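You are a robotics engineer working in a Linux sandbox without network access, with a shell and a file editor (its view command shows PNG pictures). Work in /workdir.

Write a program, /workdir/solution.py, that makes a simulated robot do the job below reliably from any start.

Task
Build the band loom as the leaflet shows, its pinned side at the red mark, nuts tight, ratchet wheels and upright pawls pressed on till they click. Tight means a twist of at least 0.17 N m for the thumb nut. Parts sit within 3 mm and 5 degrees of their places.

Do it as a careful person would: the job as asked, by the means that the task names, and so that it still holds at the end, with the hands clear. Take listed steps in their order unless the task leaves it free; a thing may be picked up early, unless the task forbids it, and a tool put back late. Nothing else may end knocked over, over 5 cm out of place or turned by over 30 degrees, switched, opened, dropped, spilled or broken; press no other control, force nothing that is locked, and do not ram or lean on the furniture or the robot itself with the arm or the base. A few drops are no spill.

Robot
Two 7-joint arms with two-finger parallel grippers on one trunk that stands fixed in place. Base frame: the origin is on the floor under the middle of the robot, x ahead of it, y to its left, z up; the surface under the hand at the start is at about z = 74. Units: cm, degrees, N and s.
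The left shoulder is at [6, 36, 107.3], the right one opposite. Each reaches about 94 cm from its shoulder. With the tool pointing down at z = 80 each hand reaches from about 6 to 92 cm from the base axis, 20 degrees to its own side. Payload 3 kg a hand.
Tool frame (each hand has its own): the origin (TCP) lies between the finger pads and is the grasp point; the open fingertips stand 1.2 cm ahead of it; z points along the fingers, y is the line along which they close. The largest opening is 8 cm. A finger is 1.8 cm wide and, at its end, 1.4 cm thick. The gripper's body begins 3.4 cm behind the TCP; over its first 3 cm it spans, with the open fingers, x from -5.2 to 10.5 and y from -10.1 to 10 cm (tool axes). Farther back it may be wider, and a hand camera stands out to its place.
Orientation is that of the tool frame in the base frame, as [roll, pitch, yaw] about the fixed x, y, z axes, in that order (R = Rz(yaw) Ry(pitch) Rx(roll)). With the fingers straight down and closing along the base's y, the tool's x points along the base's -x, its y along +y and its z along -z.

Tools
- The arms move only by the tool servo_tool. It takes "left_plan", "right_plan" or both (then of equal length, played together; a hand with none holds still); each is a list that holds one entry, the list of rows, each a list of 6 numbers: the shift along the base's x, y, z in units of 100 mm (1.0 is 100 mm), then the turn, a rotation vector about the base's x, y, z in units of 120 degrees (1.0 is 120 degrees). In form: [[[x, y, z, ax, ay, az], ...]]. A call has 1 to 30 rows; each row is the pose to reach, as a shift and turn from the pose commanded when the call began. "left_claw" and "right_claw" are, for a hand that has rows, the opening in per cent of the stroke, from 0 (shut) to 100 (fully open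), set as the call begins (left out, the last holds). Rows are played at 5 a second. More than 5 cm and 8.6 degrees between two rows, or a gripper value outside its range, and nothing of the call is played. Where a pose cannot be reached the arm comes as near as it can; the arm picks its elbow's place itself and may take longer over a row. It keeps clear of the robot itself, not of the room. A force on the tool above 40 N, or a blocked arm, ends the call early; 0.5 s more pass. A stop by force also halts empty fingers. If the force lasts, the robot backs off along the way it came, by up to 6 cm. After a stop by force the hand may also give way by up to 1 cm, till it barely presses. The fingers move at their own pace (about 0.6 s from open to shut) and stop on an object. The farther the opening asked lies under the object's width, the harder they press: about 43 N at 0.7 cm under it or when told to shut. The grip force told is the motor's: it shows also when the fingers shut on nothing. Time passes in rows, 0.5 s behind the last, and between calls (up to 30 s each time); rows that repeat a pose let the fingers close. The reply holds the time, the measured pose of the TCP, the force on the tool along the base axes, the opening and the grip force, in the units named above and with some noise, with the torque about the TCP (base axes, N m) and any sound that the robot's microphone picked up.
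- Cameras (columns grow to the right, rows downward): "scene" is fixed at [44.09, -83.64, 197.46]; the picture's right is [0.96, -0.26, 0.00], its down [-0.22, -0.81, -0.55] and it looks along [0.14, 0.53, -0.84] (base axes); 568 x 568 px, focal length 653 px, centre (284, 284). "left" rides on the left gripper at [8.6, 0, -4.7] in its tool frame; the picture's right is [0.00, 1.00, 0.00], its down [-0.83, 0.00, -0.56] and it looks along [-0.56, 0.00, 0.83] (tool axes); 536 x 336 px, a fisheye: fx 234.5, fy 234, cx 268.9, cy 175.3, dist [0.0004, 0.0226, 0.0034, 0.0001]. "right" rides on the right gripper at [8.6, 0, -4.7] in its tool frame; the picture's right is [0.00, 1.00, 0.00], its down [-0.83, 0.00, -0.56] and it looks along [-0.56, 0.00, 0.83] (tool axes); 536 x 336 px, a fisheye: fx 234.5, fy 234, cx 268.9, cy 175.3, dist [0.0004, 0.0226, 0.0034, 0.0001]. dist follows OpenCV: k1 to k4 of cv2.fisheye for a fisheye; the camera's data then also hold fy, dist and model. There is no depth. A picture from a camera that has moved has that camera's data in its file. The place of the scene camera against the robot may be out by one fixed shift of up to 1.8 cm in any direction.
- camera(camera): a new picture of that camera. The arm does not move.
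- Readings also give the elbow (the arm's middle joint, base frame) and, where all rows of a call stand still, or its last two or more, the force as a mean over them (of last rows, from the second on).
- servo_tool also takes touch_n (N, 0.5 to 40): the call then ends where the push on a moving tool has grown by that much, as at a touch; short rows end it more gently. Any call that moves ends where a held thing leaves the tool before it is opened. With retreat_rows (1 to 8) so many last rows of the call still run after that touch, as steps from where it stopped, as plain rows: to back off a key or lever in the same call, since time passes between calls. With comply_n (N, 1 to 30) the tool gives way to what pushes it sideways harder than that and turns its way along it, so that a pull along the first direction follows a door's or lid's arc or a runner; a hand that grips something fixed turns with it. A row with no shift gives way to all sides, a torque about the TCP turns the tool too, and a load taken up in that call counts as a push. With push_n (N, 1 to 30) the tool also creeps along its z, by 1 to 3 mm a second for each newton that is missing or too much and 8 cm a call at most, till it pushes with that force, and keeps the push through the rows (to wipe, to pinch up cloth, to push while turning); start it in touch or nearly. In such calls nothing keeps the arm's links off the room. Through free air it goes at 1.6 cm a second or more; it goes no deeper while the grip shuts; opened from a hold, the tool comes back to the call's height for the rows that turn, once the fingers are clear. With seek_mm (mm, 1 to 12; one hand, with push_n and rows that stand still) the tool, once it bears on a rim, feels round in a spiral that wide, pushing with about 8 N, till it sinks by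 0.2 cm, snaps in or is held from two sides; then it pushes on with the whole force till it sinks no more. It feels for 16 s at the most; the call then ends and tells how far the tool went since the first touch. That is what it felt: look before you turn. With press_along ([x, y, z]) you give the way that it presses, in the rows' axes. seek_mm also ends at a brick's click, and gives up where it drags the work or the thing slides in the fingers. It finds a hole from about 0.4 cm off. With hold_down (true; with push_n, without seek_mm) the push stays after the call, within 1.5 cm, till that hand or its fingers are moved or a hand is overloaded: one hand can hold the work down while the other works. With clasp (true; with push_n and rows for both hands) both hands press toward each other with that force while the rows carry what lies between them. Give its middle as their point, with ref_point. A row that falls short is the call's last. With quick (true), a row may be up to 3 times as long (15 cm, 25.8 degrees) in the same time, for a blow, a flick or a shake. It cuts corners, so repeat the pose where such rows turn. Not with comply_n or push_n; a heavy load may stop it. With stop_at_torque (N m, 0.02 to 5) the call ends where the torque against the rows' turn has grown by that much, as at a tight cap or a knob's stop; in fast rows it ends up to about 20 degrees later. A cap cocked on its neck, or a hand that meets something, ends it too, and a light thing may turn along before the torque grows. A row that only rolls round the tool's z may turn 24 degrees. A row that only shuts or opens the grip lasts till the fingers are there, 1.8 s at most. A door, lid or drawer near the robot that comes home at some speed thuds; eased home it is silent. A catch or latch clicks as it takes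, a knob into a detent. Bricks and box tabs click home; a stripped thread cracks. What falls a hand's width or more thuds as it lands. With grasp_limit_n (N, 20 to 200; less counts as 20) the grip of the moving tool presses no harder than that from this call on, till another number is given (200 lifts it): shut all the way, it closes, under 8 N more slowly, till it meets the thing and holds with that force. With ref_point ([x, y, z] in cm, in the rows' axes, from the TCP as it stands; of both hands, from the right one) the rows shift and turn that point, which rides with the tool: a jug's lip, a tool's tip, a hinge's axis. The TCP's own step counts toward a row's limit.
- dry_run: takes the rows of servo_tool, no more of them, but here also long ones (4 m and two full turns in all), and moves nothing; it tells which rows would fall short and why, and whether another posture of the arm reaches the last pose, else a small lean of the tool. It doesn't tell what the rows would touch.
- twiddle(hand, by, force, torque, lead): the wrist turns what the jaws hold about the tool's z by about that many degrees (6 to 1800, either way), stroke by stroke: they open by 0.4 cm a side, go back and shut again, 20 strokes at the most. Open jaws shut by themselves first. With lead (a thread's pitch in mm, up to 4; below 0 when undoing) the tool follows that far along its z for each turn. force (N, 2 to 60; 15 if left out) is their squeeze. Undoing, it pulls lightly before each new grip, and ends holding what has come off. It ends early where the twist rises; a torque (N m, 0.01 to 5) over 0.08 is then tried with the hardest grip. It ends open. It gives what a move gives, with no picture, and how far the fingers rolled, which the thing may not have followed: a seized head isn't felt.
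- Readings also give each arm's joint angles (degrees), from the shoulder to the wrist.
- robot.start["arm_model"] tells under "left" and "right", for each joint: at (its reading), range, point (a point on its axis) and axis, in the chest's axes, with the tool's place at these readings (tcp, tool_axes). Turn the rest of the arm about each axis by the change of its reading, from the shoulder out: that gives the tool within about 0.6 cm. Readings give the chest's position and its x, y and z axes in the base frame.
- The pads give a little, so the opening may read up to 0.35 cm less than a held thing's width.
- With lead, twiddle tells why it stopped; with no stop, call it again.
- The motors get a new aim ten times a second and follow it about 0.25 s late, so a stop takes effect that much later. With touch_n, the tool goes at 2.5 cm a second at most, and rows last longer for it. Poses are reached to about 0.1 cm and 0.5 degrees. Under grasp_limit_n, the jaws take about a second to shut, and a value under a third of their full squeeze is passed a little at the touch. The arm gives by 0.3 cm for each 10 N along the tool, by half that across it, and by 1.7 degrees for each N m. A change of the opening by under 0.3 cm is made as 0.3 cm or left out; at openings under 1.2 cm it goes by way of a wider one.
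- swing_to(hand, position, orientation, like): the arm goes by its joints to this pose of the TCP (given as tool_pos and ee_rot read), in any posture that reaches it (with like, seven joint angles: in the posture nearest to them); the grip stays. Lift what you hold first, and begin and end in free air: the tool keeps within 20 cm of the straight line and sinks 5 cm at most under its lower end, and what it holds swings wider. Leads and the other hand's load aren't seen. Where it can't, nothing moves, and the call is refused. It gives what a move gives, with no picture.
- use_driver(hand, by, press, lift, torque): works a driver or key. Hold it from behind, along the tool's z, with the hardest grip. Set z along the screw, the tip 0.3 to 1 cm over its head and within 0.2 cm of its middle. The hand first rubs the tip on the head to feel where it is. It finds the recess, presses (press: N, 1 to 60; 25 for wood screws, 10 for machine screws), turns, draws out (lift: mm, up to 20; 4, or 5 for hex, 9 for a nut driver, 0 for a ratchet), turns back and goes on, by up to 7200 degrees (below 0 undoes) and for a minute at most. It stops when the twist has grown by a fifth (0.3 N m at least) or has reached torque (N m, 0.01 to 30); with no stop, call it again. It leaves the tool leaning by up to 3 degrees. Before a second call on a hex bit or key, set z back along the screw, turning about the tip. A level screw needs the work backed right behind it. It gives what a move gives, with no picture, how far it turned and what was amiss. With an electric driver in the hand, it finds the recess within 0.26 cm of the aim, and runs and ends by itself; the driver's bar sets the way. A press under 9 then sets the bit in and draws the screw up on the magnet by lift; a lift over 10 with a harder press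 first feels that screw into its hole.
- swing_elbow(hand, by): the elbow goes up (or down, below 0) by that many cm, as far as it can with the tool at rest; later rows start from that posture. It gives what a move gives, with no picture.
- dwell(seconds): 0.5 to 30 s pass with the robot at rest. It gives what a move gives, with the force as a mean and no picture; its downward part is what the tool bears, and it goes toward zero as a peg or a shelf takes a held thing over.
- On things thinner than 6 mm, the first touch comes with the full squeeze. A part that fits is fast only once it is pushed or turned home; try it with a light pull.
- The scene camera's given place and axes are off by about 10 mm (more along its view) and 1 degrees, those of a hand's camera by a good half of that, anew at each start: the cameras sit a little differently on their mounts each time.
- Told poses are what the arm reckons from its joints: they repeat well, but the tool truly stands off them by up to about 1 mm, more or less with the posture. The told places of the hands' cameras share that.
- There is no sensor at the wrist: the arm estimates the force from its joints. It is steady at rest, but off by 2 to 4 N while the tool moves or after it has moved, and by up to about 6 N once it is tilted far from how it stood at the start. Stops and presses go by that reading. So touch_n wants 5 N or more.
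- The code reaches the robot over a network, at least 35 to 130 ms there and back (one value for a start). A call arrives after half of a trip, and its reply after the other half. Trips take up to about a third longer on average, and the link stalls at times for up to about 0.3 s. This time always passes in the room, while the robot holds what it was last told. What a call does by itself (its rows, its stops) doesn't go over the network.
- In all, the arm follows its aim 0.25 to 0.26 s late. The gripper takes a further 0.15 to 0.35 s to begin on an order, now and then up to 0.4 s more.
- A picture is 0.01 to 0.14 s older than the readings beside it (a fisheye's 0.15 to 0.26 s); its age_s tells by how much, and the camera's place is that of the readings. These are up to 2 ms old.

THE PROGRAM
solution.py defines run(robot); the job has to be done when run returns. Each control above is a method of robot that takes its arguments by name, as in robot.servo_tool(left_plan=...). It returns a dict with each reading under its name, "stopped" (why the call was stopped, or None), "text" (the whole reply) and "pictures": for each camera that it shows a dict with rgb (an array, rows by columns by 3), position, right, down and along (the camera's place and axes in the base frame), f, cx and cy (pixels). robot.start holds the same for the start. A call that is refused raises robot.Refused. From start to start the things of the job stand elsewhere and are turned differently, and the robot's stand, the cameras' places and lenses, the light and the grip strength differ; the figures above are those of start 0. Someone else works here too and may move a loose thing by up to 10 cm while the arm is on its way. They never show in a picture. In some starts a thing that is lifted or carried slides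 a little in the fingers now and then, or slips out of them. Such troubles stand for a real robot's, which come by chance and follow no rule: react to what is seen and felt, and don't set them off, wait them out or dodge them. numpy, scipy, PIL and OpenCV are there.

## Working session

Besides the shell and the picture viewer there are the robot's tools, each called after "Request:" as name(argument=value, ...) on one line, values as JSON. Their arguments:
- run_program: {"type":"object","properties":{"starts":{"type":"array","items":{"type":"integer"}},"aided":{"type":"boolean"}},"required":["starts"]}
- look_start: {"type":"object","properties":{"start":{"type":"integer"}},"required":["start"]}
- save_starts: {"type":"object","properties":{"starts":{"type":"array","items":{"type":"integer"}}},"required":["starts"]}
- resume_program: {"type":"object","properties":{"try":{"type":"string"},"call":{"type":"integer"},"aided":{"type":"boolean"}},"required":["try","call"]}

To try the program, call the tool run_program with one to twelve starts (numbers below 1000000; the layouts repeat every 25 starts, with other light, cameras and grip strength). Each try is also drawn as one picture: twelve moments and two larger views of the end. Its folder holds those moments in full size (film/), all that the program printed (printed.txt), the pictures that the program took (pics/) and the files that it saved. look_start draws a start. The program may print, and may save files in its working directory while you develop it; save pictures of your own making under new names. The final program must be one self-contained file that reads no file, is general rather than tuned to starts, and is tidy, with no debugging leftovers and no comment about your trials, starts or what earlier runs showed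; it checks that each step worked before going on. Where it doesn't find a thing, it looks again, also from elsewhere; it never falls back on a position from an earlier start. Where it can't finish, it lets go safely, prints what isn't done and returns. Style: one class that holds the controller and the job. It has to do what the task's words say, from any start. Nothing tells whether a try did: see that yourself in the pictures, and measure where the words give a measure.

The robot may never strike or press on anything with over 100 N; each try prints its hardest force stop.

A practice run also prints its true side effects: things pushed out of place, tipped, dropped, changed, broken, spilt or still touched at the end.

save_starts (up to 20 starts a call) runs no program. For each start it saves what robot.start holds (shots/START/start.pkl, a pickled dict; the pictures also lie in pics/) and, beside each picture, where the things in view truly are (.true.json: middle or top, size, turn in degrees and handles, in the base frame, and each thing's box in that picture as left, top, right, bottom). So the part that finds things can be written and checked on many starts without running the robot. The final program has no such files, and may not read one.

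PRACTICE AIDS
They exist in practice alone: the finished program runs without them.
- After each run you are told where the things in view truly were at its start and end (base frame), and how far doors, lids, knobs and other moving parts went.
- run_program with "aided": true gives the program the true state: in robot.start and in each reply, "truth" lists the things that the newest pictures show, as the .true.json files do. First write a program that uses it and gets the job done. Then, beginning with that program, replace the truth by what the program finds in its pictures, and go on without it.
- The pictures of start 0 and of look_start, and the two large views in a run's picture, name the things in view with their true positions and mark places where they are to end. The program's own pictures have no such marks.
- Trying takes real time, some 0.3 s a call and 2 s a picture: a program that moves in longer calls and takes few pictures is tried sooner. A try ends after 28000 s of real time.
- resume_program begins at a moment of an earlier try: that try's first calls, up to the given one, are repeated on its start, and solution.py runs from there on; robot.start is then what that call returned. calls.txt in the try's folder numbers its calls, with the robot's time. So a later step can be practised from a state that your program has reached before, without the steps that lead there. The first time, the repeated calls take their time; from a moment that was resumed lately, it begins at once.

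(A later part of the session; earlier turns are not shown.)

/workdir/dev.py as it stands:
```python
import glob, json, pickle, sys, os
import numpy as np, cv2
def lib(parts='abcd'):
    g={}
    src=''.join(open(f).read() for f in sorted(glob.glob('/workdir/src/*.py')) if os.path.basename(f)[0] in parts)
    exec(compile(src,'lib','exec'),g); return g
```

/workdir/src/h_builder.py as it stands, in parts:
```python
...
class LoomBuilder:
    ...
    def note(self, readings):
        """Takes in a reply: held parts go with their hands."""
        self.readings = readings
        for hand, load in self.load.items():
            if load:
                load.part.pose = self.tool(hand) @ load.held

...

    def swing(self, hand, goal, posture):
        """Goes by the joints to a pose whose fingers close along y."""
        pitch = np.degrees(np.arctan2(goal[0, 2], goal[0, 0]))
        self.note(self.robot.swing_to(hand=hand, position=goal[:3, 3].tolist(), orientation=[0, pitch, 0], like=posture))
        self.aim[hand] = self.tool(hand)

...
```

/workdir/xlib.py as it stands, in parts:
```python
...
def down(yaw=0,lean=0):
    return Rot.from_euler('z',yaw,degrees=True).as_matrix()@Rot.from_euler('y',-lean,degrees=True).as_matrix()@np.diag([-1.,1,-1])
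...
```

```bash
cd /workdir && cat src/d_fit.py src/e_find.py src/f_arms.py
```

```text
# ---------------------------------------------------------------- fitting shapes to pictures

REACH_PX, STEP_PX = 14.0, 0.5
MOUNT_SPREAD = (0.5, 0.5, 0.9, 0.5, 0.5, 0.5)
OFFSETS = np.arange(-REACH_PX, REACH_PX + STEP_PX / 2, STEP_PX)


def outline(shape, camera):
    """The edge samples of a shape that face a camera at this place in the shape's frame."""
    found = [shape.edges]
    for k in shape.round:
        along = np.eye(3)[shape.axis[k]]
        flat = (camera - shape.middle[k]) * (1 - along)
        radius, distance = shape.half[k] @ (1 - along) / 2, np.linalg.norm(flat)
        if distance > 1.2 * radius:
            for side in (-1, 1):
                out = flat * radius / distance ** 2 + side * np.cross(along, flat / distance) * np.sqrt(1 - (radius / distance) ** 2)
                middle, half = shape.middle[k] + radius * out, shape.half[k] * along
                edge = line(middle - half, middle + half, flat, -flat, shape.pitch)
                edge[:, 2:] += 1e-3 * out
                found.append(edge[depth_in(shape, edge[:, 0] + 0.004 * out).min(1) > 0])
    edges = np.concatenate(found)
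    return edges[(((camera - edges[:, :1]) * edges[:, 2:]).sum(2) > 0).any(1)]


def hidden(points, camera, things, own=None, grow=0.12):
    """Which points the things hide from a camera. A thing has a shape and a pose."""
    shut = np.zeros(len(points), bool)
    for thing in things:
        shape, back = thing.shape, inverse(thing.pose)
        start = carry(back, camera)
        way = carry(back, points) - start
        bounds = Record(middle=(shape.low + shape.high)[None] / 2, half=(shape.high - shape.low)[None] / 2, axis=np.array([-1]))
        near = np.flatnonzero(~shut & (ray_hits(bounds, start, way, grow)[:, 0] < 1))
        if len(near):
            hit = ray_hits(shape, start, way[near], -0.003 if thing is own else grow).min(1)
            shut[near] = (1 - hit) * np.linalg.norm(way[near], axis=1) > (0.05 if thing is own else 4 * grow)
    return shut


def trace(view, things, thing, frame):
    """The visible edge samples of a thing in a view, how sharply the picture changes across each, and how
    they move with a step of the frame or of the camera."""
    shape, pose = thing.shape, thing.pose
    camera = eye(view)
    edges = outline(shape, carry(inverse(pose), camera[:3, 3]))
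    to_camera = inverse(camera) @ pose
    pixels = to_pixels(view, carry(to_camera, edges[:, 0]))
    keep = in_picture(view, pixels)
    keep[keep] = ~hidden(carry(pose, edges[keep, 0]), camera[:3, 3], view.shades + things, thing)
    edges, pixels = edges[keep], pixels[keep]
    if len(edges) < 4:
        return None
    local = carry(to_camera, edges[:, 0])
    slopes = np.stack([to_pixels(view, local + 1e-3 * axis) - pixels for axis in np.eye(3)], 2) / 1e-3
    along = np.einsum("nij,nj->ni", slopes, edges[:, 1] @ to_camera[:3, :3].T)
    span = np.linalg.norm(along, axis=1) * shape.pitch
    along = unit(along)
    normal = along[:, ::-1] * (1, -1)
    outward = np.einsum("nij,nj->ni", slopes, edges[:, 2:].sum(1) @ to_camera[:3, :3].T)
    normal *= np.where((outward * normal).sum(1) < 0, -1, 1)[:, None]
    weight = np.clip(span / 3, 0.05, 1)
    first, second = cKDTree(pixels).query_pairs(5, output_type="ndarray").T
    apart = np.abs(((pixels[first] - pixels[second]) * normal[first]).sum(1))
    crowded = (apart > 0.5) & (apart < 2.6) & (np.abs((normal[first] * normal[second]).sum(1)) > 0.96)
    weight[np.concatenate([first[crowded], second[crowded]])] *= 0.15
    spots = pixels[:, None] + OFFSETS[:, None] * normal[:, None]
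    colour = sum(sample(view.image, spots + side * along[:, None]) for side in (-1, 0, 1)) / 3
    change = np.zeros(colour.shape[:2])
    change[:, 1:-1] = np.linalg.norm(colour[:, 2:] - colour[:, :-2], axis=2)
    pull = np.einsum("ni,nij->nj", normal, slopes)
    to_frame = inverse(frame) @ camera
    own = pull @ to_frame[:3, :3].T
    return Record(pixels=pixels, weight=weight, change=change, view=view,
                  by_thing=np.hstack([own, np.radians(np.cross(carry(to_frame, local), own))]),
                  by_camera=-np.hstack([pull, np.radians(np.cross(local, pull))]))


def nearest_edge(change, expected, window):
    """For each sample the offset of the best edge near the expected one, and how clear that edge is."""
    peak = np.zeros_like(change)
    peak[:, 1:-1] = change[:, 1:-1] * (change[:, 1:-1] >= change[:, :-2]) * (change[:, 1:-1] > change[:, 2:])
    merit = np.sqrt(peak) * np.maximum(0, 1 - ((OFFSETS - expected[:, None]) / window) ** 2)
    rows, best = np.arange(len(change)), np.clip(merit.argmax(1), 2, len(OFFSETS) - 3)
    before, top, after = (change[rows, best + k] for k in (-2, 0, 2))
    fine = np.clip((before - after) / np.minimum(before - 2 * top + after, -1e-6), -1, 1)
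    return OFFSETS[best] + fine * STEP_PX, np.clip((top - 2.5) / 8, 0, 1) * (merit.max(1) > 0)


def search(change, weight, slope, spread, tries=1500):
    """The step of the unknowns, within about twice their spread, that lays the samples on the most edges."""
    chosen = np.random.default_rng(0).choice(len(weight), min(len(weight), 300), replace=False, p=weight / weight.sum())
    change, slope = np.sqrt(change[chosen]).astype(np.float32), slope[chosen] * spread
    chance = np.random.default_rng(1)
    best, rows = np.zeros((1, len(spread))), np.arange(len(chosen))
    reach = np.sqrt((slope ** 2).sum(1).mean())
    for scale in (1.0, 0.4, 0.15):
        blur = np.clip(0.3 * reach * scale, 0.3, 2.0) / STEP_PX
        smooth = cv2.GaussianBlur(change, (2 * int(2 * blur) + 3, 1), blur)
        smooth -= smooth.mean(1, keepdims=True)
        smooth[:, [0, -1]] = 0
        pool = np.vstack([best, best[chance.integers(len(best), size=tries)] + scale * chance.normal(size=(tries, len(spread)))])
        index = np.clip(np.rint((pool @ slope.T + REACH_PX) / STEP_PX).astype(int), 0, len(OFFSETS) - 1)
        merit = smooth[rows, index].mean(1) - 0.004 * (pool ** 2).sum(1)
        best = pool[np.argsort(-merit)[:8]]
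    return best[0] * spread


def settle(change, weight, slope, spread, offset, start, windows):
    """Robust least squares for a step of the unknowns. The prior lies at -offset with the given spread."""
    step = start
    for window in windows:
        found, clear = nearest_edge(change, slope @ step, window)
        for _ in range(3):
            miss = found - slope @ step
            trust = weight * clear / (1 + (miss / (0.25 * window)) ** 2) ** 2 / 0.8 ** 2
            normal = slope.T @ (slope * trust[:, None]) + np.diag(spread ** -2.0)
            step = np.linalg.solve(normal, slope.T @ (trust * found) - offset / spread ** 2)
    return step, (np.abs(found - slope @ step) < 1.0) * clear, np.sqrt(np.diag(np.linalg.inv(normal)))


def fit(views, things, groups, spread, rough=None, mounts=()):
    """Moves each group of things, as one body, till its edges lie on those in the views. Spread tells how far
    off each group may be, rough how far to search for it first. Camera mounts that are given are corrected
    too; once no search is needed, the fingertips in the pictures help with that.
    Gives for each group the share of its edges that were found, their number and the doubt that is left."""
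    spreads = np.concatenate([spread] * len(groups) + [MOUNT_SPREAD] * len(mounts))
    total = np.zeros(len(spreads))
    for stage, windows in enumerate([(6, 4), (4, 2.5), (2.5, 1.5)][0 if mounts or rough is not None else 1:]):
        traces = [(k, trace(view, things, thing, group[0].pose)) for k, group in enumerate(groups) for thing in group for view in views]
        if mounts and rough is None:
            traces += [(-1, trace(view, [], view.shades[0], view.tool)) for view in views]
        traces = [(k, t) for k, t in traces if t is not None]
        if not traces:
            return [Record(share=0.0, support=0.0, doubt=np.array(spread)) for _ in groups]
        change, weight = np.vstack([t.change for _, t in traces]), np.concatenate([t.weight for _, t in traces])
        owner = np.concatenate([np.full(len(t.weight), k) for k, t in traces])
        slope = np.vstack([np.hstack([t.by_thing * (j == k) for j in range(len(groups))]
                                     + [t.by_camera * (t.view.mount is mount) for mount in mounts]) for k, t in traces])
        start = np.zeros(len(spreads))
        if stage == 0 and rough is not None:
            wide = np.concatenate([rough] * len(groups) + [MOUNT_SPREAD] * len(mounts))
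            start = search(change, weight, slope, wide)
            total -= start
        step, met, doubt = settle(change, weight, slope, spreads, total, start, windows)
        total += step
        for group, own in zip(groups, step.reshape(-1, 6)):
            put_at(group, group[0].pose @ nudge(own))
        for mount, own in zip(mounts, step.reshape(-1, 6)[len(groups):]):
            mount.pose = mount.pose @ nudge(own)
    return [Record(share=met @ (weight * (owner == k)) / max(weight @ (owner == k), 1e-6), support=met @ (weight * (owner == k)),
                   doubt=doubt[6 * k:6 * k + 6]) for k in range(len(groups))]


def best_fit(views, things, group, starts, spread, rough):
    """Fits a group from each of some poses, and keeps the fit that finds the most edges."""
    tries = []
    for start in starts:
        put_at(group, start)
        tries.append((fit(views, things, [group], spread, rough)[0], group[0].pose))
    found, pose = max(tries, key=lambda pair: pair[0].share)
    put_at(group, pose)
    return found

# ---------------------------------------------------------------- finding things by colour

# Means and spreads of log red/green, log blue/green and log brightness, all against the table's colour.
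TINTS = {"table": ((0.0, 0.0, -0.1), (0.06, 0.06, 0.35)), "brown": ((0.41, -0.08, -0.15), (0.08, 0.07, 0.3)),
         "red": ((1.25, 0.1, 0.25), (0.3, 0.1, 0.35)), "orange": ((0.6, -0.24, 0.0), (0.09, 0.09, 0.35)),
         "blue": ((-0.45, 0.72, 0.05), (0.17, 0.17, 0.35)), "pale": ((0.29, -0.22, 0.3), (0.06, 0.08, 0.3)),
         "teal": ((-0.5, 0.12, -0.4), (0.2, 0.07, 0.35)), "black": ((0.12, 0.1, -1.1), (0.09, 0.09, 0.3)),
         "grey": ((0.13, 0.1, 0.2), (0.05, 0.05, 0.35)), "brass": ((0.34, -0.78, 0.25), (0.12, 0.18, 0.45))}
CELL = 0.3
# The heights in its own frame at which each kind is looked for, and its main colour.
LOOKS = {"base": ((1.9,), "brown"), "pinned": ((8.2, 4.0), "pale"), "plain": ((8.2, 4.0), "pale"),
         "heddle": ((13.0, 4.0), "teal"), "board": ((4.6, 2.8), "orange"), "warp": ((0.5,), "red"), "cloth": ((0.5,), "blue"),
         "roller": ((0.2,), "orange"), "rail": ((1.0,), "brown"), "wheel": ((0.6,), "black"), "pawl": ((0.9,), "red"),
         "nut": ((0.9,), "brass"), "panel rack": ((), "grey"), "board rack": ((2.1,), "grey"), "cradle": ((3.2,), "grey")}
# The turn about the upright after which a kind looks the same again.
PERIOD = {"board": 180, "heddle": 180, "roller": 180, "rail": 180, "wheel": 22.5, "nut": 15}
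# What stands in each rack, and where.
RACKED = {"panel rack": [("pinned", lying(0, -3, 0, 1.8)), ("plain", lying(0, 3, 180, 1.8))],
          "board rack": [("heddle", lying(4.8, 0, 0, 0.4)), ("board", lying(-0.05, 0, 0, 0.4)), ("board", lying(-4.7, 0, 0, 0.4))],
          "cradle": [("warp", lying(-8.3, 0, 0, 2.95)), ("cloth", lying(-2.3, 0, 0, 2.95)),
                     ("roller", lying(3.7, 0, 0, 2.95)), ("roller", lying(8.7, 0, 0, 2.95))]}


def level_grid(box, height, cell=CELL):
    x, y = np.meshgrid(np.arange(box[0], box[1], cell), np.arange(box[2], box[3], cell))
    return np.stack([x, y, np.full_like(x, height)], -1)


def table_colour(views):
    colours = []
    for view in views:
        pixels = project(view, level_grid((58, 95, -65, 65), TABLE, 1.0))
        colours.append(sample(view.image, pixels)[in_picture(view, pixels)] + 1)
    colours = np.concatenate(colours)
    green = colours[:, 1] / colours[:, 0]
    return np.median(colours[(green > np.percentile(green, 50)) & (green < np.percentile(green, 90))], axis=0)


def tints(view):
    """For each named colour, how likely each pixel is to show it."""
    if not hasattr(view, "tints"):
        log = np.log((cv2.GaussianBlur(view.image, (3, 3), 0.7) + 1) / view.mount.table)
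        traits = np.stack([log[..., 0] - log[..., 1], log[..., 2] - log[..., 1], log.max(2)], -1)
        odds = {name: (1 + (((traits - mean) / spread) ** 2).sum(2) / 6) ** -4 for name, (mean, spread) in TINTS.items()}
        total = sum(odds.values()) + 0.003
        view.tints = {name: (value / total).astype(np.float32) for name, value in odds.items()}
    return view.tints


def unexplained(view, things):
    """A mask of the pixels that show none of the things."""
    rows, columns = view.rgb.shape[:2]
    pixels = np.stack(np.meshgrid(np.arange(1, columns, 3), np.arange(1, rows, 3)), -1)
    camera = eye(view)
    far = carry(camera, 150 * to_rays(view, pixels.reshape(-1, 2)))
    free = in_picture(view, pixels) & ~hidden(far, camera[:3, 3], view.shades + things).reshape(pixels.shape[:2])
    return cv2.resize(free.astype(np.float32), (columns, rows))


def plan_of(views, masks, grid, stuffs):
    """For each colour, how well the views agree that it is found at the points of a grid."""
    sums, total = dict.fromkeys(stuffs, 0.0), 0.1
    for view, mask in zip(views, masks):
        pixels = project(view, grid)
        weight = sample(mask, pixels, cv2.BORDER_CONSTANT) * np.minimum(1, 35 / np.linalg.norm(grid - eye(view)[:3, 3], axis=2)) ** 3
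        total = total + weight
        for stuff in stuffs:
            sums[stuff] = sums[stuff] + weight * sample(tints(view)[stuff], pixels)
    return {stuff: (value / total).astype(np.float32) for stuff, value in sums.items()}


def stencil(thing, offset, height, patch):
    """For each colour, the weights that a level cut through a thing gives to a patch of the plan."""
    depth = depth_in(thing.shape, carry(inverse(offset), patch.reshape(-1, 3)) * (1, 1, 0) + (0, 0, height))
    inside, stuff = depth.min(1).reshape(patch.shape[:2]) < 0.02, thing.shape.stuff[depth.argmin(1)].reshape(patch.shape[:2])
    away = cv2.distanceTransform((~inside).astype(np.uint8), cv2.DIST_L2, 3) * CELL
    cuts = {s: inside & (stuff == s) for s in TINTS if (inside & (stuff == s)).sum() > 8}
    weights = {s: cut / cut.sum() / len(cuts) for s, cut in cuts.items()}
    ring = (away > 0.4) & (away < 1.3)
    weights[LOOKS[thing.kind][1]] -= 0.6 * ring / ring.sum()
    return weights


def likeliest(views, others, group, box):
    """The merit and the pose of the place in a box where the colours of a group show best, its first thing
    standing upright at the height it has now. What the other things explain is left out."""
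    level = group[0].pose[2, 3]
    offsets = [inverse(group[0].pose) @ thing.pose for thing in group]
    size = max(np.hypot(*carry(offset, thing.shape.skin)[:, :2].T).max() for thing, offset in zip(group, offsets))
    size = np.ceil((size + 1.3) / CELL) * CELL
    patch = level_grid((-size, size + CELL / 2, -size, size + CELL / 2), 0.0)
    masks = [unexplained(view, others) for view in views]
    layers = []
    for thing, offset in zip(group, offsets):
        for height in LOOKS[thing.kind][0]:
            weights = stencil(thing, offset, height, patch)
            grid = level_grid(box, level + offset[2, 3] + height)
            layers.append([(plan, weights[stuff]) for stuff, plan in plan_of(views, masks, grid, weights).items()])
    best = (-1.0, group[0].pose)
    for yaw in np.arange(0, PERIOD.get(group[0].kind, 360), np.clip(45 / size, 2.5, 10)):
        twist = cv2.getRotationMatrix2D((len(patch) // 2,) * 2, -float(yaw), 1)
        merit = sum(cv2.filter2D(plan, -1, cv2.warpAffine(weights, twist, patch.shape[:2]), borderType=cv2.BORDER_CONSTANT)
                    for layer in layers for plan, weights in layer) / len(layers)
        if merit.max() > best[0]:
            best = (float(merit.max()), lying(*grid.reshape(-1, 3)[merit.argmax(), :2], yaw, level))
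    return best


def colour_share(views, things, thing):
    """How much of what the views should show of a thing has the thing's colours, and how many samples tell."""
    shape, found = thing.shape, []
    middle = shape.middle[depth_in(shape, shape.skin).argmin(1)]
    inner = shape.skin + np.clip(middle - shape.skin, -0.2, 0.2)
    for view in views:
        camera, points = eye(view)[:3, 3], carry(thing.pose, inner)
        pixels = project(view, points)
        keep = in_picture(view, pixels) & ~hidden(points, camera, view.shades + [t for t in things if t is not thing])
        start = carry(inverse(thing.pose), camera)
        stuffs = shape.stuff[ray_hits(shape, start, inner - start).argmin(1)]
        for stuff in set(stuffs[keep]) & set(TINTS):
            found += list(sample(tints(view)[stuff], pixels[None, keep & (stuffs == stuff)])[0])
    return float(np.sum(found) / max(len(found), 1)), len(found)


def pins_seen(views, things, panel):
    """How much brass shows where a panel would have its pins."""
    points = carry(panel.pose, [(u, v, PIN_W - SLAB) for u in (-PIN_U, PIN_U) for v in (-1.2, -1.45, -1.7)])
    others = [thing for thing in things if thing is not panel] + [Record(shape=SHAPES["plain"], pose=panel.pose)]
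    found = []
    for view in views:
        pixels = project(view, points)
        keep = in_picture(view, pixels) & ~hidden(points, eye(view)[:3, 3], others + view.shades, grow=0.05)
        found += list(sample(tints(view)["brass"], pixels[None])[0][keep])
    return np.sum(found) / max(len(found), 1)


def table_outline(views, things):
    """The polygon round the bare table top."""
    grid = level_grid((40, 100, -95, 95), TABLE, 0.5)
    bare = plan_of(views, [unexplained(view, things) for view in views], grid, ["table"])["table"] > 0.5
    bare = cv2.morphologyEx(bare.astype(np.uint8), cv2.MORPH_OPEN, np.ones((5, 5), np.uint8))
    _, labels, sizes, _ = cv2.connectedComponentsWithStats(bare)
    return cv2.convexHull(grid[labels == 1 + sizes[1:, cv2.CC_STAT_AREA].argmax()][:, :2].astype(np.float32))


def new_thing(kind, pose, rack=None):
    """A thing of the job. Its rack is what it stands in and moves with; the base is the rack of seated parts."""
    return Record(kind=kind, shape=SHAPES[kind], pose=pose, rack=rack)


def put_at(group, pose):
    """Moves a group of things as one body, so that the first has this pose."""
    change = pose @ np.linalg.inv(group[0].pose)
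    for thing in group:
        thing.pose = change @ thing.pose

# ---------------------------------------------------------------- arms

SHOULDER = {"left": np.array([6.0, 36.0, 107.3]), "right": np.array([6.0, -36.0, 107.3])}
SPIN_RANGE = {"left": (-209.0, 119.0), "right": (-119.0, 209.0)}
UPPER_ARM, FOREARM, STRETCH = 32.66, 39.27, 71.1


def wrist(hand, tool):
    """The middle of the wrist as seen from the shoulder, and the level way out to the tool."""
    along = tool[:3, 2]
    flange = tool[:3, 3] - 20.7 * along - SHOULDER[hand]
    out = unit(flange - (flange @ along) * along)
    return flange - 8.8 * out, out


def spin(hand, tool):
    """How far the last joint is turned from where the camera faces the shoulder."""
    out = wrist(hand, tool)[1]
    middle = np.mean(SPIN_RANGE[hand])
    return middle + wrap(np.degrees(np.arctan2(-out @ tool[:3, 1], -out @ tool[:3, 0])) - middle)


def bearing(hand, point):
    """The heading from the shoulder to a point."""
    return np.degrees(np.arctan2(point[1] - SHOULDER[hand][1], point[0] - SHOULDER[hand][0]))


def reaches(hand, tool, spare=0.0):
    low, high = SPIN_RANGE[hand]
    return np.linalg.norm(wrist(hand, tool)[0]) < STRETCH - spare and low + 8 < spin(hand, tool) < high - 8


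def within_reach(hand, tool):
    """The pose drawn in toward the shoulder as far as the arm's length demands."""
    for _ in range(3):
        centre = wrist(hand, tool)[0]
        tool = moved(tool, -unit(centre * (1, 1, 0)) * max(0.0, np.linalg.norm(centre) - STRETCH))
    return tool


def stretch_of(hand, start, end, pace=4.5, twist=7.5):
    """Poses from start to end in even steps. A long turn goes the way round that the last joint allows."""
    step, (first, last) = gap(start, end), (bearing(hand, tool[:3, 3]) + spin(hand, tool) for tool in (start, end))
    yaw = last - first if max(start[2, 2], end[2, 2]) < -0.5 else 0.0
    yaw = yaw if abs(yaw) > 90 else 0.0
    step[3:] = gap(start, turn(z=-yaw) @ end)[3:]
    count = int(max(1, np.ceil(np.linalg.norm(step[:3]) / pace), np.ceil((np.linalg.norm(step[3:]) + abs(yaw)) / twist)))
    return [moved(moved(start, step * share), np.array([0, 0, 0, 0, 0, yaw * share])) for share in np.arange(1, count + 1) / count]
```

```bash
cd /workdir && cat src/g_plan.py dev_tail.py mk.py data.py
```

```text
# ---------------------------------------------------------------- planning grips and paths

FACING = turn(x=90)
# The parts in the leaflet's order, each with its seat in the loom's frame.
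SEATS = ([("pinned", lying(0, -ROW, 0, SLAB)), ("plain", lying(0, ROW, 180, SLAB))]
         + [("board", shift(u, 0, SLAB)) for u in (BOARD_U, -BOARD_U)] + [("heddle", shift(0, 0, SLAB))]
         + [("roller", shift(u, 0, ROLLER_W)) for u in (-ROLLER_U, ROLLER_U)]
         + [("warp", shift(-BEAM_U, 0, BEAM_W)), ("cloth", shift(BEAM_U, 0, BEAM_W))]
         + [("rail", shift(0, v, PANEL_TOP)) for v in (ROW, -ROW)]
         + [("nut", shift(-STUD_U, v, RAIL_TOP), shift(STUD_U, v, RAIL_TOP)) for v in (ROW, -ROW)]
         + [("wheel", shift(u, -5.55, BEAM_W) @ FACING) for u in (-BEAM_U, BEAM_U)]
         + [("pawl", shift(u, -5.5, PIN_W) @ FACING @ turn(z=90)) for u in (-PIN_U, PIN_U)])
# For each kind: its width in the fingers, how far it goes into its seat, and its height when on the table.
WIDTH = {"pinned": 1.5, "plain": 1.5, "board": 0.8, "heddle": 0.6, "roller": 1.4, "warp": 3.8, "cloth": 3.0,
         "rail": 1.5, "nut": 2.4, "wheel": 2.4, "pawl": 1.8}
ENTRY = {"pinned": 1.4, "plain": 1.4, "board": 8.5, "heddle": 8.5, "roller": 0.95, "warp": 1.3, "cloth": 1.3,
         "rail": 2.5, "nut": 1.3, "wheel": 1.4, "pawl": 1.1}
REST = {"pinned": 1.4, "plain": 1.4, "board": 0.0, "heddle": 0.0, "roller": 0.7, "warp": 1.9, "cloth": 1.5,
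        "rail": 0.0, "nut": 0.0, "wheel": 0.0, "pawl": 0.0}
ROLLING = ("roller", "warp", "cloth")
GAPE = 1.1
FOREARM_SHAPE = make_shape([block(5.0, (-6, 13), 5.0, "arm", 1), block((-30, 0), (-6, 13), 4.5, "arm")], plain=(0, 1))


@lru_cache
def grips(kind):
    """The ways to hold a kind, each as a cost and the tool's pose in the kind's frame."""
    def over(point, yaws, leans, cost=0.0, floor=None):
        for yaw in yaws:
            for lean in leans:
                tips = 1.2 * np.cos(np.radians(lean)) + 0.9 * abs(np.sin(np.radians(lean)))
                height = point[2] if floor is None else floor + tips
                yield cost + abs(lean) / 10, pointing_down((point[0], point[1], height), yaw, lean)

    if kind in ("pinned", "plain"):
        options = [over((u, 0, 7.3), (0, 180), (0, 7, 14, -7, -14, -25, -35), abs(u) / 2) for u in (0, 2, -2, 6.8, -6.8)]
    elif kind == "board":
        options = [over((0, 0, 4.9), (90, -90), (0, 8, -8)), over((0, -4.2, 4.6), (-90,), (-35, -45)),
                   over((0, -4.2, 4.6), (90,), (33, 40))]
    elif kind == "heddle":
        options = [over((0, 0, 14.3), (90, -90), (0, 8, 16, 24, -12, -24, -36))]
    elif kind in ROLLING:
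        options = [over((0, v, max(0.3, 1.45 - REST[kind])), (90, -90), (0, 10, -10, -20, -30), abs(v) / 2) for v in (0, 1.2, -1.2)]
    elif kind == "rail":
        options = [over((u, 0, 0), (0, 180), (0, 8, -10, -20), abs(u) / 8, 0.3) for u in (0, 3, -3, 6.5, -6.5)]
    elif kind == "nut":
        options = [over((0, 0, 0), (0,), (0, 10, 20, -15, -30), 0, 0.25)]
    elif kind == "wheel":
        options = [over((0, 0, 0), (0,), (0, 10, 18, -15, -25), 0, 0.95), over((0.9, 0, 0), (0,), (-28, -36, -44), 1, 0.95)]
    else:
        options = [over((-0.5, 0, 0), (180, 0), (0, 10, 18, -15, -30), 0, 0.3)]
    return [option for group in options for option in group]


@lru_cache
def likenesses(kind):
    """The turns after which a kind is as it was, each with a cost, the cheapest first."""
    rolls = (0, 12, -12, 22, -22, 32, -32, 42, -42) if kind in ROLLING else (0,)
    return [(abs(roll) / 20, turn(z=yaw) @ turn(y=roll)) for roll in rolls for yaw in np.arange(0, 360, PERIOD.get(kind, 360))]


def cloud(things):
    return np.vstack([carry(thing.pose, thing.shape.skin) for thing in things])


def room(shape, pose, points):
    """The distance from a shape to the nearest of some points, up to 3."""
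    local = carry(inverse(pose), points)
    local = local[((local > shape.low - 3) & (local < shape.high + 3)).all(1)]
    return min(3.0, depth_in(shape, local).min(initial=3.0))


def hand_room(hand, tool, width, points):
    """The distance from a gripper and its forearm to the table and to some points."""
    shape, centre = hand_shape(round(width, 1)), wrist(hand, tool)[0]
    length, along = np.linalg.norm(centre), unit(centre)
    bend = (UPPER_ARM ** 2 - FOREARM ** 2 + length ** 2) / (2 * length)
    elbow = along * bend + unit(UP - along[2] * along) * np.sqrt(max(0.0, UPPER_ARM ** 2 - bend ** 2))
    back = unit(elbow - centre)
    side = unit(np.cross(UP, -back))
    back = back @ turn(*(12 * side))[:3, :3].T
    frame = shift(*(SHOULDER[hand] + centre))
    frame[:3, :3] = np.array([-back, side, np.cross(side, back)]).T
    forearm = room(FOREARM_SHAPE, frame, points)
    return min(forearm, room(shape, tool, points), carry(tool, shape.skin)[:, 2].min() - TABLE)


def hold_cost(hand, part, pose, hold, points):
    """The cost of a hold on a part that is at a pose, or inf. The open hand has to come and go along its
    fingers, the shut one along the part's way into its seat."""
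    tool, out, width = pose @ hold, pose[:3, 2], WIDTH[part.kind]
    level = out[2] < 0.5
    if level and (tool[2, 0] < 0.9 or tool[2, 2] > 0.02) or not level and not reaches(hand, tool):
        return np.inf
    if part.kind == "nut" and pose[2, 3] > TABLE + 1 and tool[2, 2] > -0.999:
        return np.inf
    both, clear = np.vstack([points, carry(pose, part.shape.skin)]), 3.0
    for way, opening, obstacles in ((-tool[:3, 2], width + GAPE, both), (out, width, points)):
        for back in (0.0, 1.0, 2.5, 4.0):
            clear = min(clear, hand_room(hand, moved(tool, way * back), opening, obstacles) + 0.15 * min(back, 1))
            if clear < 0.12:
                return np.inf
    if level:
        return 10 * abs(tool[2, 1])
    strain = max(0.0, np.linalg.norm(wrist(hand, tool)[0]) - STRETCH + 2.5) / 2
    return strain + max(0.0, 1 - clear) + abs(spin(hand, tool) - np.mean(SPIN_RANGE[hand])) / 400


def holds(part, pose, points, choices):
    """For each choice of hand and grip that works on a part at a pose: its cost and the tool's pose in the part's frame."""
    found = {}
    for hand, number in choices:
        price, grip = grips(part.kind)[number]
        best = np.inf
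        for cost, likeness in likenesses(part.kind):
            if cost < best:
                cost += hold_cost(hand, part, pose, likeness @ grip, points)
                if cost < best:
                    best, found[hand, number] = cost, (cost + price / 2, likeness @ grip)
    return found


def cheapest(taking, leaving, goal):
    """The best carry that is among both sets of holds, or None."""
    shared = [Record(hand=key[0], take=taking[key][1], leave=leaving[key][1], goal=goal, cost=taking[key][0] + leaving[key][0])
              for key in leaving if key in taking]
    return min(shared, key=lambda plan: plan.cost, default=None)


def plan_carry(part, goals, things, rests=(), hands=HANDS):
    """The next carry that brings a part toward the first of some goals that can be had, or None. If no single
    grip serves at both ends, the carry goes to one of the rests, where the part can be taken anew."""
    points = cloud([thing for thing in things if thing is not part])
    choices = [(hand, number) for hand in HANDS for number in range(len(grips(part.kind)))]
    taking, leaving = holds(part, part.pose, points, choices), {}
    for goal in goals:
        leaving = holds(part, goal, points, [choice for choice in (choices if rests else taking) if choice[0] in hands])
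        plan = cheapest(taking, leaving, goal)
        if plan:
            return plan
    relays = []
    for rest in islice(rests, 250) if taking and leaving else ():
        second = cheapest(holds(part, rest, points, sorted(leaving, key=lambda key: leaving[key][0])[:3]), leaving, goals[-1])
        first = second and cheapest(taking, holds(part, rest, points, taking), rest)
        if first:
            first.cost += second.cost + 10
            relays.append(first)
        if len(relays) == 3:
            break
    return min(relays, key=lambda plan: plan.cost, default=None)


def plan_backing(rail, goal, things):
    """For each hand that can hold the rail right behind a goal, the tool's pose in the rail's frame."""
    points, found = cloud([thing for thing in things if thing is not rail]), {}
    u = np.copysign(6.5, (inverse(rail.pose) @ goal)[0, 3])
    for hand in HANDS:
        tries = [pointing_down((u, 0, 1.55), yaw, lean) for yaw in (0, 180) for lean in (0, 8, -8)]
        costs = [hold_cost(hand, rail, rail.pose, hold, points) + 50 * (1 + hold[2, 2]) for hold in tries]
        if min(costs) < np.inf:
            found[hand] = tries[np.argmin(costs)]
    return found


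def free_places(part, things, table, near):
    """Poses in which a part can rest on the table, well clear of the things, the nearest to a point first."""
    others = cKDTree(cloud([thing for thing in things if thing is not part])[:, :2])
    spots = level_grid((45, 86, -75, 75), TABLE + REST[part.kind], 4.0).reshape(-1, 3)
    for x, y, z in sorted(spots, key=lambda spot: np.linalg.norm(spot[:2] - near)):
        for yaw in np.arange(0, PERIOD.get(part.kind, 360), 90):
            pose = lying(x, y, yaw, z)
            corners = carry(pose, [(a[0], b[1], 0) for a in (part.shape.low, part.shape.high) for b in (part.shape.low, part.shape.high)])
            if (min(cv2.pointPolygonTest(table, tuple(corner[:2]), True) for corner in corners) > 2.0
                    and others.query(carry(pose, part.shape.skin)[:, :2])[0].min() > 3.5):
                yield pose


def route(hand, start, goal, width, things, load=None):
    """Poses that lead a hand and its load from start to goal, over the things at the lowest safe level."""
    points = cloud([thing for thing in things if thing is not load])
    held = load and inverse(start) @ load.pose

    def safe(tool):
        return hand_room(hand, tool, width, points) > 1.3 and (load is None or room(load.shape, tool @ held, points) > 1.5)

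    for level in np.arange(min(start[2, 3], goal[2, 3]), 112, 2.0):
        first, last = (within_reach(hand, moved(pose, UP * max(0.0, level - pose[2, 3]))) for pose in (start, goal))
        if all(safe(within_reach(hand, tool)) for tool in [first] + stretch_of(hand, first, last, 1.5, 6.0)):
            break
    pace = 3.5 if load else 4.5
    path = stretch_of(hand, start, first, pace) + [first] if first[2, 3] > start[2, 3] + 0.1 else []
    path += [within_reach(hand, tool) for tool in stretch_of(hand, first, last, pace)]
    return path + ([last] + stretch_of(hand, last, goal, 3.0) if last[2, 3] > goal[2, 3] + 0.1 else [goal])


def footprint_room(base, pose, points):
    return room(base.shape, pose, points * (1, 1, 0) + (0, 0, TABLE + 1))


def slide_of(start, end):
    """Poses in which the base slides over the table from start to end."""
    step = gap(start, end)
    count = int(max(1, np.ceil(np.linalg.norm(step[:3]) + abs(step[5]) / 4)))
    return [moved(start, step * share) for share in np.arange(count + 1) / count]


def plan_slide(path, things):
    """For each hand a hold on a stud that serves along a path of the base, or None."""
    points, found = cloud(things), {hand: [] for hand in HANDS}
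    for hand in HANDS:
        for u, v in STUDS:
            for lean in (0, 15, 30):
                for yaw in range(0, 360, 30):
                    hold = pointing_down((u, v, STUD_TOP - 2.0), yaw, lean)
                    tools = [pose @ hold for pose in path[::-4] + path[:1]]
                    spins = [spin(hand, tool) for tool in tools]
                    if (all(reaches(hand, tool, 0.5) for tool in tools) and np.ptp(spins) < 200
                            and min(hand_room(hand, tool, 2.5, points) for tool in tools) > 1):
                        strain = max(np.linalg.norm(wrist(hand, tool)[0]) for tool in tools)
                        found[hand].append((lean + strain + np.abs(spins).max() / 20, u, hold))
    pairs = [(left[0] + right[0], {"left": left[2], "right": right[2]})
             for left in found["left"] for right in found["right"] if left[1] != right[1]]
    return min(pairs, key=lambda pair: pair[0], default=(0, None))[1]


# ======== development harness
import pickle, time, os, traceback
DEV = Record(calls=0, t0=time.process_time(), n=0)
CONFIG = __CONFIG__


class Counting:
    def __init__(self, robot):
        self._r, self.start, self.Refused = robot, robot.start, robot.Refused

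    def __getattr__(self, name):
        def call(**k):
            DEV.calls += 1
            r = getattr(self._r, name)(**k)
            opts = {a: b for a, b in k.items() if not a.endswith('_plan')}
            if name not in ('camera', 'dwell') and (CONFIG.get('verbose') and opts or r.get('stopped') or name != 'servo_tool'):
                hs = [h for h in HANDS if h + '_plan' in k or k.get('hand') == h]
                print('   #%d %s %s stop=%s %s' % (DEV.calls, name, opts, (r.get('stopped') or '-')[:CONFIG.get('text') and 400 or 70], ' '.join(
                    '%s p%s F%s w%.2f' % (h[0], r.get(h + '_tool_pos'), r.get(h + '_force'), r.get(h + '_width', 0)) for h in hs)))
            if name not in ('camera', 'dwell'):
                extra = [l for l in r.get('text', '').split('\n') if l.strip() and not l.strip().startswith(('left', 'right', 't:', 'chest'))]
                if extra and (CONFIG.get('text') or name != 'servo_tool' or 'push_n' in k or any(w in ' '.join(extra).lower() for w in ('sound', 'click', 'thud', 'short', 'crack'))):
                    print('   #%d TEXT %s' % (DEV.calls, ' | '.join(extra)[:500]))
            return r
        return call


def rnd(a, n=2):
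    return np.round(np.asarray(a, float), n).tolist()


def draw(view, things, which, name):
    im = cv2.resize(np.ascontiguousarray(view.rgb[:, :, ::-1]), None, fx=2, fy=2, interpolation=cv2.INTER_CUBIC)
    for w in which:
        t = trace(view, things, w, w.pose)
        if t is not None:
            f, c = nearest_edge(t.change, np.zeros(len(t.weight)), 2.0)
            for p, ff, cc in zip(t.pixels, f, c):
                cv2.circle(im, tuple(np.rint(((p + .5) * 2 - .5) * 16).astype(int)), 10, (0, 255, 0) if abs(ff) < .8 and cc > .3 else (255, 0, 255), -1, cv2.LINE_AA, 4)
    cv2.imwrite(name, im)


_fit, _colour_share = fit, colour_share


def fit(views, things, groups, spread, rough=None, mounts=()):
    before = [g[0].pose.copy() for g in groups]
    if len(views) < 5 and CONFIG.get('save'):
        for v in views:
            v.__dict__.pop('tints', None)
        pickle.dump((views, things, groups, spread, rough), open('fit_%03d_%d.pkl' % (DEV.calls, DEV.n), 'wb'))
    out = _fit(views, things, groups, spread, rough, mounts)
    if len(views) < 5:
        for g, b, o in zip(groups, before, out):
            print('   #%d fit%d %s share %.2f n%.0f step %s' % (DEV.calls, DEV.n, getattr(g[0], 'kind', None) or 'held ' + g[-1].kind, o.share, o.support, rnd(gap(np.eye(4), inverse(b) @ g[0].pose))))
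        if CONFIG.get('save'):
            for i, v in enumerate(views):
                draw(v, things, [t for g in groups for t in g], 'fit_%03d_%d_%d.jpg' % (DEV.calls, DEV.n, i))
        DEV.n += 1
    return out


def colour_share(views, things, thing):
    out = _colour_share(views, things, thing)
    print('   #%d colour %s %.2f n%d' % (DEV.calls, thing.kind, *out))
    return out


class Dev(LoomBuilder):
    def save(self, tag):
        state = {k: v for k, v in self.__dict__.items() if k != 'robot'}
        state['readings'] = {k: v for k, v in self.readings.items() if k != 'pictures'}
        pickle.dump((state, DEV.calls), open('ck_%s.pkl' % tag, 'wb'))
        print('== %s: call %d t=%.0f cpu=%.0f' % (tag, DEV.calls, self.readings['t'], time.process_time() - DEV.t0))
        if CONFIG.get('until') == tag:
            raise SystemExit

    def survey(self):
        if not self.things:
            super().survey()

    def prepare_site(self):
        if not hasattr(self, 'sited'):
            self.save('site')
            super().prepare_site()
            self.sited = 0

    def assemble(self, kind, *seats):
        k = [i for i, s in enumerate(SEATS) if s[1] is seats[0]][0]
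        if k >= self.sited:
            self.save('%02d' % k)
            print('   seat', kind)
            super().assemble(kind, *seats)
            self.sited = k + 1

    def pick(self, part, plan):
        t = part.pose @ plan.take
        print('   pick %s %s at %s z%s cost %.1f -> %s' % (part.kind, plan.hand, rnd(t[:3, 3], 1), rnd(t[:3, 2]), plan.cost, rnd(plan.goal[:3, 3], 1)))
        return super().pick(part, plan)

    def seated(self, hand, seat):
        p = self.load[hand].part
        print('   seated %s off %s' % (p.kind, rnd(gap(np.eye(4), inverse(self.base.pose @ seat) @ p.pose)[:3])))
        return super().seated(hand, seat)

    def line_up(self, hand, goal, way):
        n = DEV.calls
        super().line_up(hand, goal, way)
        print('   #%d lined up in %d: miss %s' % (DEV.calls, DEV.calls - n, rnd(gap(self.load[hand].part.pose, goal), 3)))


def run(robot):
    robot = Counting(robot)
    if CONFIG.get('from'):
        b = Dev.__new__(Dev)
        state, DEV.calls = pickle.load(open('/workdir/runs/' + CONFIG['from'], 'rb'))
        b.__dict__.update(state)
        b.robot = robot
        for t in b.things:
            t.shape = SHAPES[t.kind]
    else:
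        b = Dev(robot)
    try:
        if CONFIG.get('script'):
            exec(open('/workdir/' + CONFIG['script']).read(), globals() | {'b': b})
        else:
            b.build()
        b.save('end')
    except SystemExit:
        pass
    except Exception:
        print('FAILED')
        traceback.print_exc(limit=-4, file=__import__('sys').stdout)
        b.save('fail')
import glob,sys
src=''.join(open(f).read() for f in sorted(glob.glob('/workdir/src/*.py')))
if len(sys.argv)>1 and sys.argv[1]=='final': pass
else:
    cfg=dict(a.split('=') if '=' in a else (a,1) for a in sys.argv[1:])
    src+=open('/workdir/dev_tail.py').read().replace('__CONFIG__',repr(cfg))
compile(src,'solution.py','exec')
open('/workdir/solution.py','w').write(src)
import dev,pickle,json,glob,time,sys
from mont import mont
import numpy as np
NAMES={'loom base':'base','pinned side panel':'pinned','plain side panel':'plain','end board':'board','rigid heddle':'heddle','warp beam':'warp','cloth beam':'cloth','guide roller':'roller','top rail':'rail','ratchet wheel':'wheel','pawl':'pawl'}
G=dev.lib('abcdefg'); globals().update(G)
def convert(t):
    k=NAMES[t['name']]; x,y,z=t['centre']; yaw=t['yaw']
    if k=='pinned': p=lying(x,y,yaw,75.8)@shift(0,.55,0)
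    elif k=='plain': p=lying(x,y,yaw,75.8)
    elif k in('board','heddle'): p=lying(x,y,yaw,74.4)
    elif k in('warp','cloth'): p=lying(x,y,yaw,76.95)@shift(0,.75,0)
    elif k=='roller': p=lying(x,y,yaw,76.95)
    elif k=='pawl': p=lying(x,y,yaw+90)@shift(-1.37,0,0)
    else: p=lying(x,y,yaw)
    return k,p
def truth(s):
    T={}
    for c in ('scene','left','right'):
        for t in json.load(open(f'/workdir/shots/{s%25}/pics/000_{c}.true.json'))['things']: T[(t['name'],tuple(t['centre']))]=t
    return [convert(t) for t in T.values()]
def survey(s):
    f=glob.glob(f'/workdir/runs/00[78]_start{s}/views.pkl')[0]; V=pickle.load(open(f,'rb'))
    for v in V: v.image=v.rgb.astype(np.float32); v.shades=[Record(shape=finger_shade(v.width),pose=v.tool)]
    return V
STARTS=[0,1,2,3,6,10,11,13,16,17,18,19,22]

def overlay(view,things,which,scale=2,crop=False):
    im=cv2.resize(np.ascontiguousarray(view.rgb[:,:,::-1]),None,fx=scale,fy=scale,interpolation=cv2.INTER_CUBIC); P=[]
    for w in which:
        t=trace(view,things,w,w.pose)
        if t is None: continue
        f,c=nearest_edge(t.change,np.zeros(len(t.weight)),2.0)
        for p,ff,cc in zip(t.pixels,f,c):
            q=(p+.5)*scale-.5; P.append(q)
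            cv2.circle(im,tuple(np.rint(q*16).astype(int)),10,(0,255,0) if abs(ff)<0.8 and cc>0.3 else (255,0,255),-1,cv2.LINE_AA,4)
    if crop and P:
        P=np.array(P); a=np.maximum(P.min(0)-25,0).astype(int); b=(P.max(0)+25).astype(int); im=im[a[1]:b[1],a[0]:b[0]]
    return im

def saved(name,start=0):
    V,T,Gs,sp,ro=pickle.load(open('/workdir/runs/'+name+'.pkl','rb'))
    for t in T: t.shape=SHAPES[t.kind]
    for g in Gs:
        if not hasattr(g[0],'kind'): g[0].shape=hand_shape(0.0)
    return V,T,Gs,sp,ro
def remount(V,start=0):
    M={**pickle.load(open('m1.pkl','rb')),**pickle.load(open('m2.pkl','rb'))}[start]
    for v in V: v.mount.pose=min(M,key=lambda m:np.linalg.norm(gap(m,v.mount.pose)[:3]))
```

```bash
cd /workdir && python3 - <<'E'
import re
p='src/h_builder.py'; s=open(p).read()
s=s.replace('''    def swing(self, hand, goal, posture):
        """Goes by the joints to a pose whose fingers close along y."""
        pitch = np.degrees(np.arctan2(goal[0, 2], goal[0, 0]))
        self.note(self.robot.swing_to(hand=hand, position=goal[:3, 3].tolist(), orientation=[0, pitch, 0], like=posture))
''','''    def swing(self, hand, goal, posture):
        """Goes by the joints to a pose with the fingers pointing ahead or down."""
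        angles = [180, -90, 0] if goal[0, 2] > 0.5 else [180, 0, 180]
        self.note(self.robot.swing_to(hand=hand, position=goal[:3, 3].tolist(), orientation=angles, like=posture))
''')
open(p,'w').write(s)
E
python3 -c "
from scipy.spatial.transform import Rotation as R
import numpy as np
print(R.from_euler('xyz',[180,-90,0],degrees=True).as_matrix().round(2))
print(R.from_euler('xyz',[180,0,180],degrees=True).as_matrix().round(2))"
python3 mk.py save verbose text from=022_start0/ck_13.pkl
```

```text
[[ 0. -0.  1.]
 [ 0. -1. -0.]
 [ 1.  0. -0.]]
[[-1.  0.  0.]
 [ 0.  1.  0.]
 [ 0.  0. -1.]]
```

Request:
resume_program(try="022_start0", call=594)

```text
start 0: the program ran to its end; ended at 1433 s after 72 calls; force stops 0; side effects: none; picture: runs/025_start0/film.png
truly, at the start (base frame, cm): loom base middle [72.5, -10.0, 80.5], turned -90.0 degrees; pinned side panel middle [72.3, 11.2, 79.3], turned -1.0 degrees; plain side panel middle [72.4, 17.8, 79.3], turned 179.0 degrees; end board middle [77.9, 38.6, 76.9], turned -91.0 degrees; end board middle [77.8, 33.9, 76.9], turned -91.0 degrees; rigid heddle middle [77.7, 28.9, 82.2], turned -91.0 degrees; warp beam middle [70.6, -32.0, 76.9], turned -98.0 degrees; guide roller middle [69.6, -44.0, 76.9], turned -98.0 degrees; top rail middle [54.9, -3.0, 74.6], turned -89.0 degrees; cloth beam middle [69.8, -38.0, 76.9], turned -98.0 degrees; guide roller middle [68.9, -49.0, 76.9], turned -98.0 degrees; top rail middle [61.4, -9.1, 74.6], turned -86.0 degrees; ratchet wheel middle [86.9, -21.6, 75.1], turned -8.0 degrees; pawl middle [56.0, 25.8, 74.6], turned 6.0 degrees; ratchet wheel middle [88.0, -45.1, 75.1], turned -48.0 degrees; pawl middle [67.1, 33.0, 74.6], turned -54.0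 degrees
truly, at the end (base frame, cm): loom base middle [59.8, -8.6, 80.5], turned -90.0 degrees; pinned side panel middle [54.5, -8.6, 79.5], turned -90.0 degrees; plain side panel middle [64.5, -8.6, 79.5], turned 90.0 degrees; end board middle [59.8, -20.9, 78.5], turned 90.0 degrees; end board middle [59.8, 3.5, 78.5], turned 90.0 degrees; rigid heddle middle [59.8, -8.6, 83.8], turned -90.0 degrees; warp beam middle [59.1, 1.2, 83.7], turned -89.0 degrees; guide roller middle [59.7, -13.4, 83.9], turned -90.0 degrees; top rail middle [55.1, -8.6, 85.1], turned -90.0 degrees; cloth beam middle [59.1, -18.4, 83.7], turned -90.0 degrees; guide roller middle [59.7, -3.9, 83.9], turned -90.0 degrees; top rail middle [64.5, -8.6, 85.1], turned -90.0 degrees; ratchet wheel middle [53.0, 1.1, 83.7], turned 90.0 degrees; pawl middle [62.9, 25.2, 74.6], turned -22.0 degrees; ratchet wheel middle [53.0, -18.4, 83.7], turned 90.0 degrees; pawl middle [67.1, 33.0, 74.6], turned -54.0 degrees
08, -0.07, 0.04, -0.05, -0.01]
   #650 lined up in 3: miss [-0.003, 0.009, 0.043, -0.12, -0.019, 0.335]
   #651 servo_tool {'touch_n': 7} stop=stopped in row 8 (right hand): the force on the tool changed by as much as was asked; the commanded pose now lies on the row's line, as far along as the tool got r p[51.35, -18.38, 83.49] F[-1.4, -0.9, -0.9] w2.29
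   #651 TEXT stopped in row 8 (right hand): the force on the tool changed by as much as was asked; the commanded pose now lies on the row's line, as far along as the tool got
   #652 servo_tool {'seek_mm': 3, 'push_n': 30, 'press_along': [0.9998493179184872, -0.017293699621220644, 0.0015064565529713165]} stop=stopped in row 3 (right hand): it sank and bears again, or is held from two sides; the commanded pose is now the measured one r p[51.91, -18.32, 83.73] F[-0.3, -2.0, -0.2] w2.29
   #652 TEXT the right tool went since the first touch: [0.52, 0.01, 0.22] | heard: snap | stopped in row 3 (right hand): it sank and bears again, or is held from two sides; the commanded pose is now the measured one
   seated wheel off [0.11, 0.1, -0.01]
   #653 servo_tool {'right_claw': 43.625} stop=- r p[51.8, -18.32, 83.74] F[0.2, -1.1, 0.4] w3.50
   #655 servo_tool {'left_claw': 32.87500000000001} stop=- l p[64.46, -15.25, 85.99] F[-0.1, 0.4, 1.1] w2.62
   #660 fit13 base share 0.75 n1957 step [0.11, -0.1, 0.0, 0.01, -0.12, 1.04]
   #660 colour base 0.66 n842
   #663 swing_to {'hand': 'right', 'position': [48.0, -47.0, 105.0], 'orientation': [180, 0, 180], 'like': [-6, -18, -6, 140, -3, 58, -10]} stop=- r p[47.96, -47.02, 104.96] F[1.6, 1.2, 0.3] w3.50
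== 15: call 663 t=1427 cpu=7
   seat pawl
   pick pawl left at [56.2, 23.9, 75.5] z[-0.0, 0.0, -1.0] cost 0.8 -> [54.2, -1.8, 80.6]
   #664 servo_tool {'left_claw': 36.25000000000001} stop=- l p[56.06, 23.89, 79.96] F[-1.7, -1.4, 1.4] w2.93
   #666 fit14 pawl share 0.27 n18 step [-0.02, 0.47, 0.0, 0.0, -0.01, 2.21]
FAILED
Traceback (most recent call last):
  File "solution.py", line 1224, in fetch
    if self.pick(part, plan):
       ~~~~~~~~~^^^^^^^^^^^^
  File "solution.py", line 1499, in pick
    return super().pick(part, plan)
           ~~~~~~~~~~~~^^^^^^^^^^^^
  File "solution.py", line 1192, in pick
    if not self.grasp(hand, part, plan.take):
           ~~~~~~~~~~^^^^^^^^^^^^^^^^^^^^^^^
  File "solution.py", line 1177, in grasp
    raise RuntimeError("the %s is not where it was" % part.kind)
RuntimeError: the pawl is not where it was
== fail: call 666 t=1433 cpu=7
```

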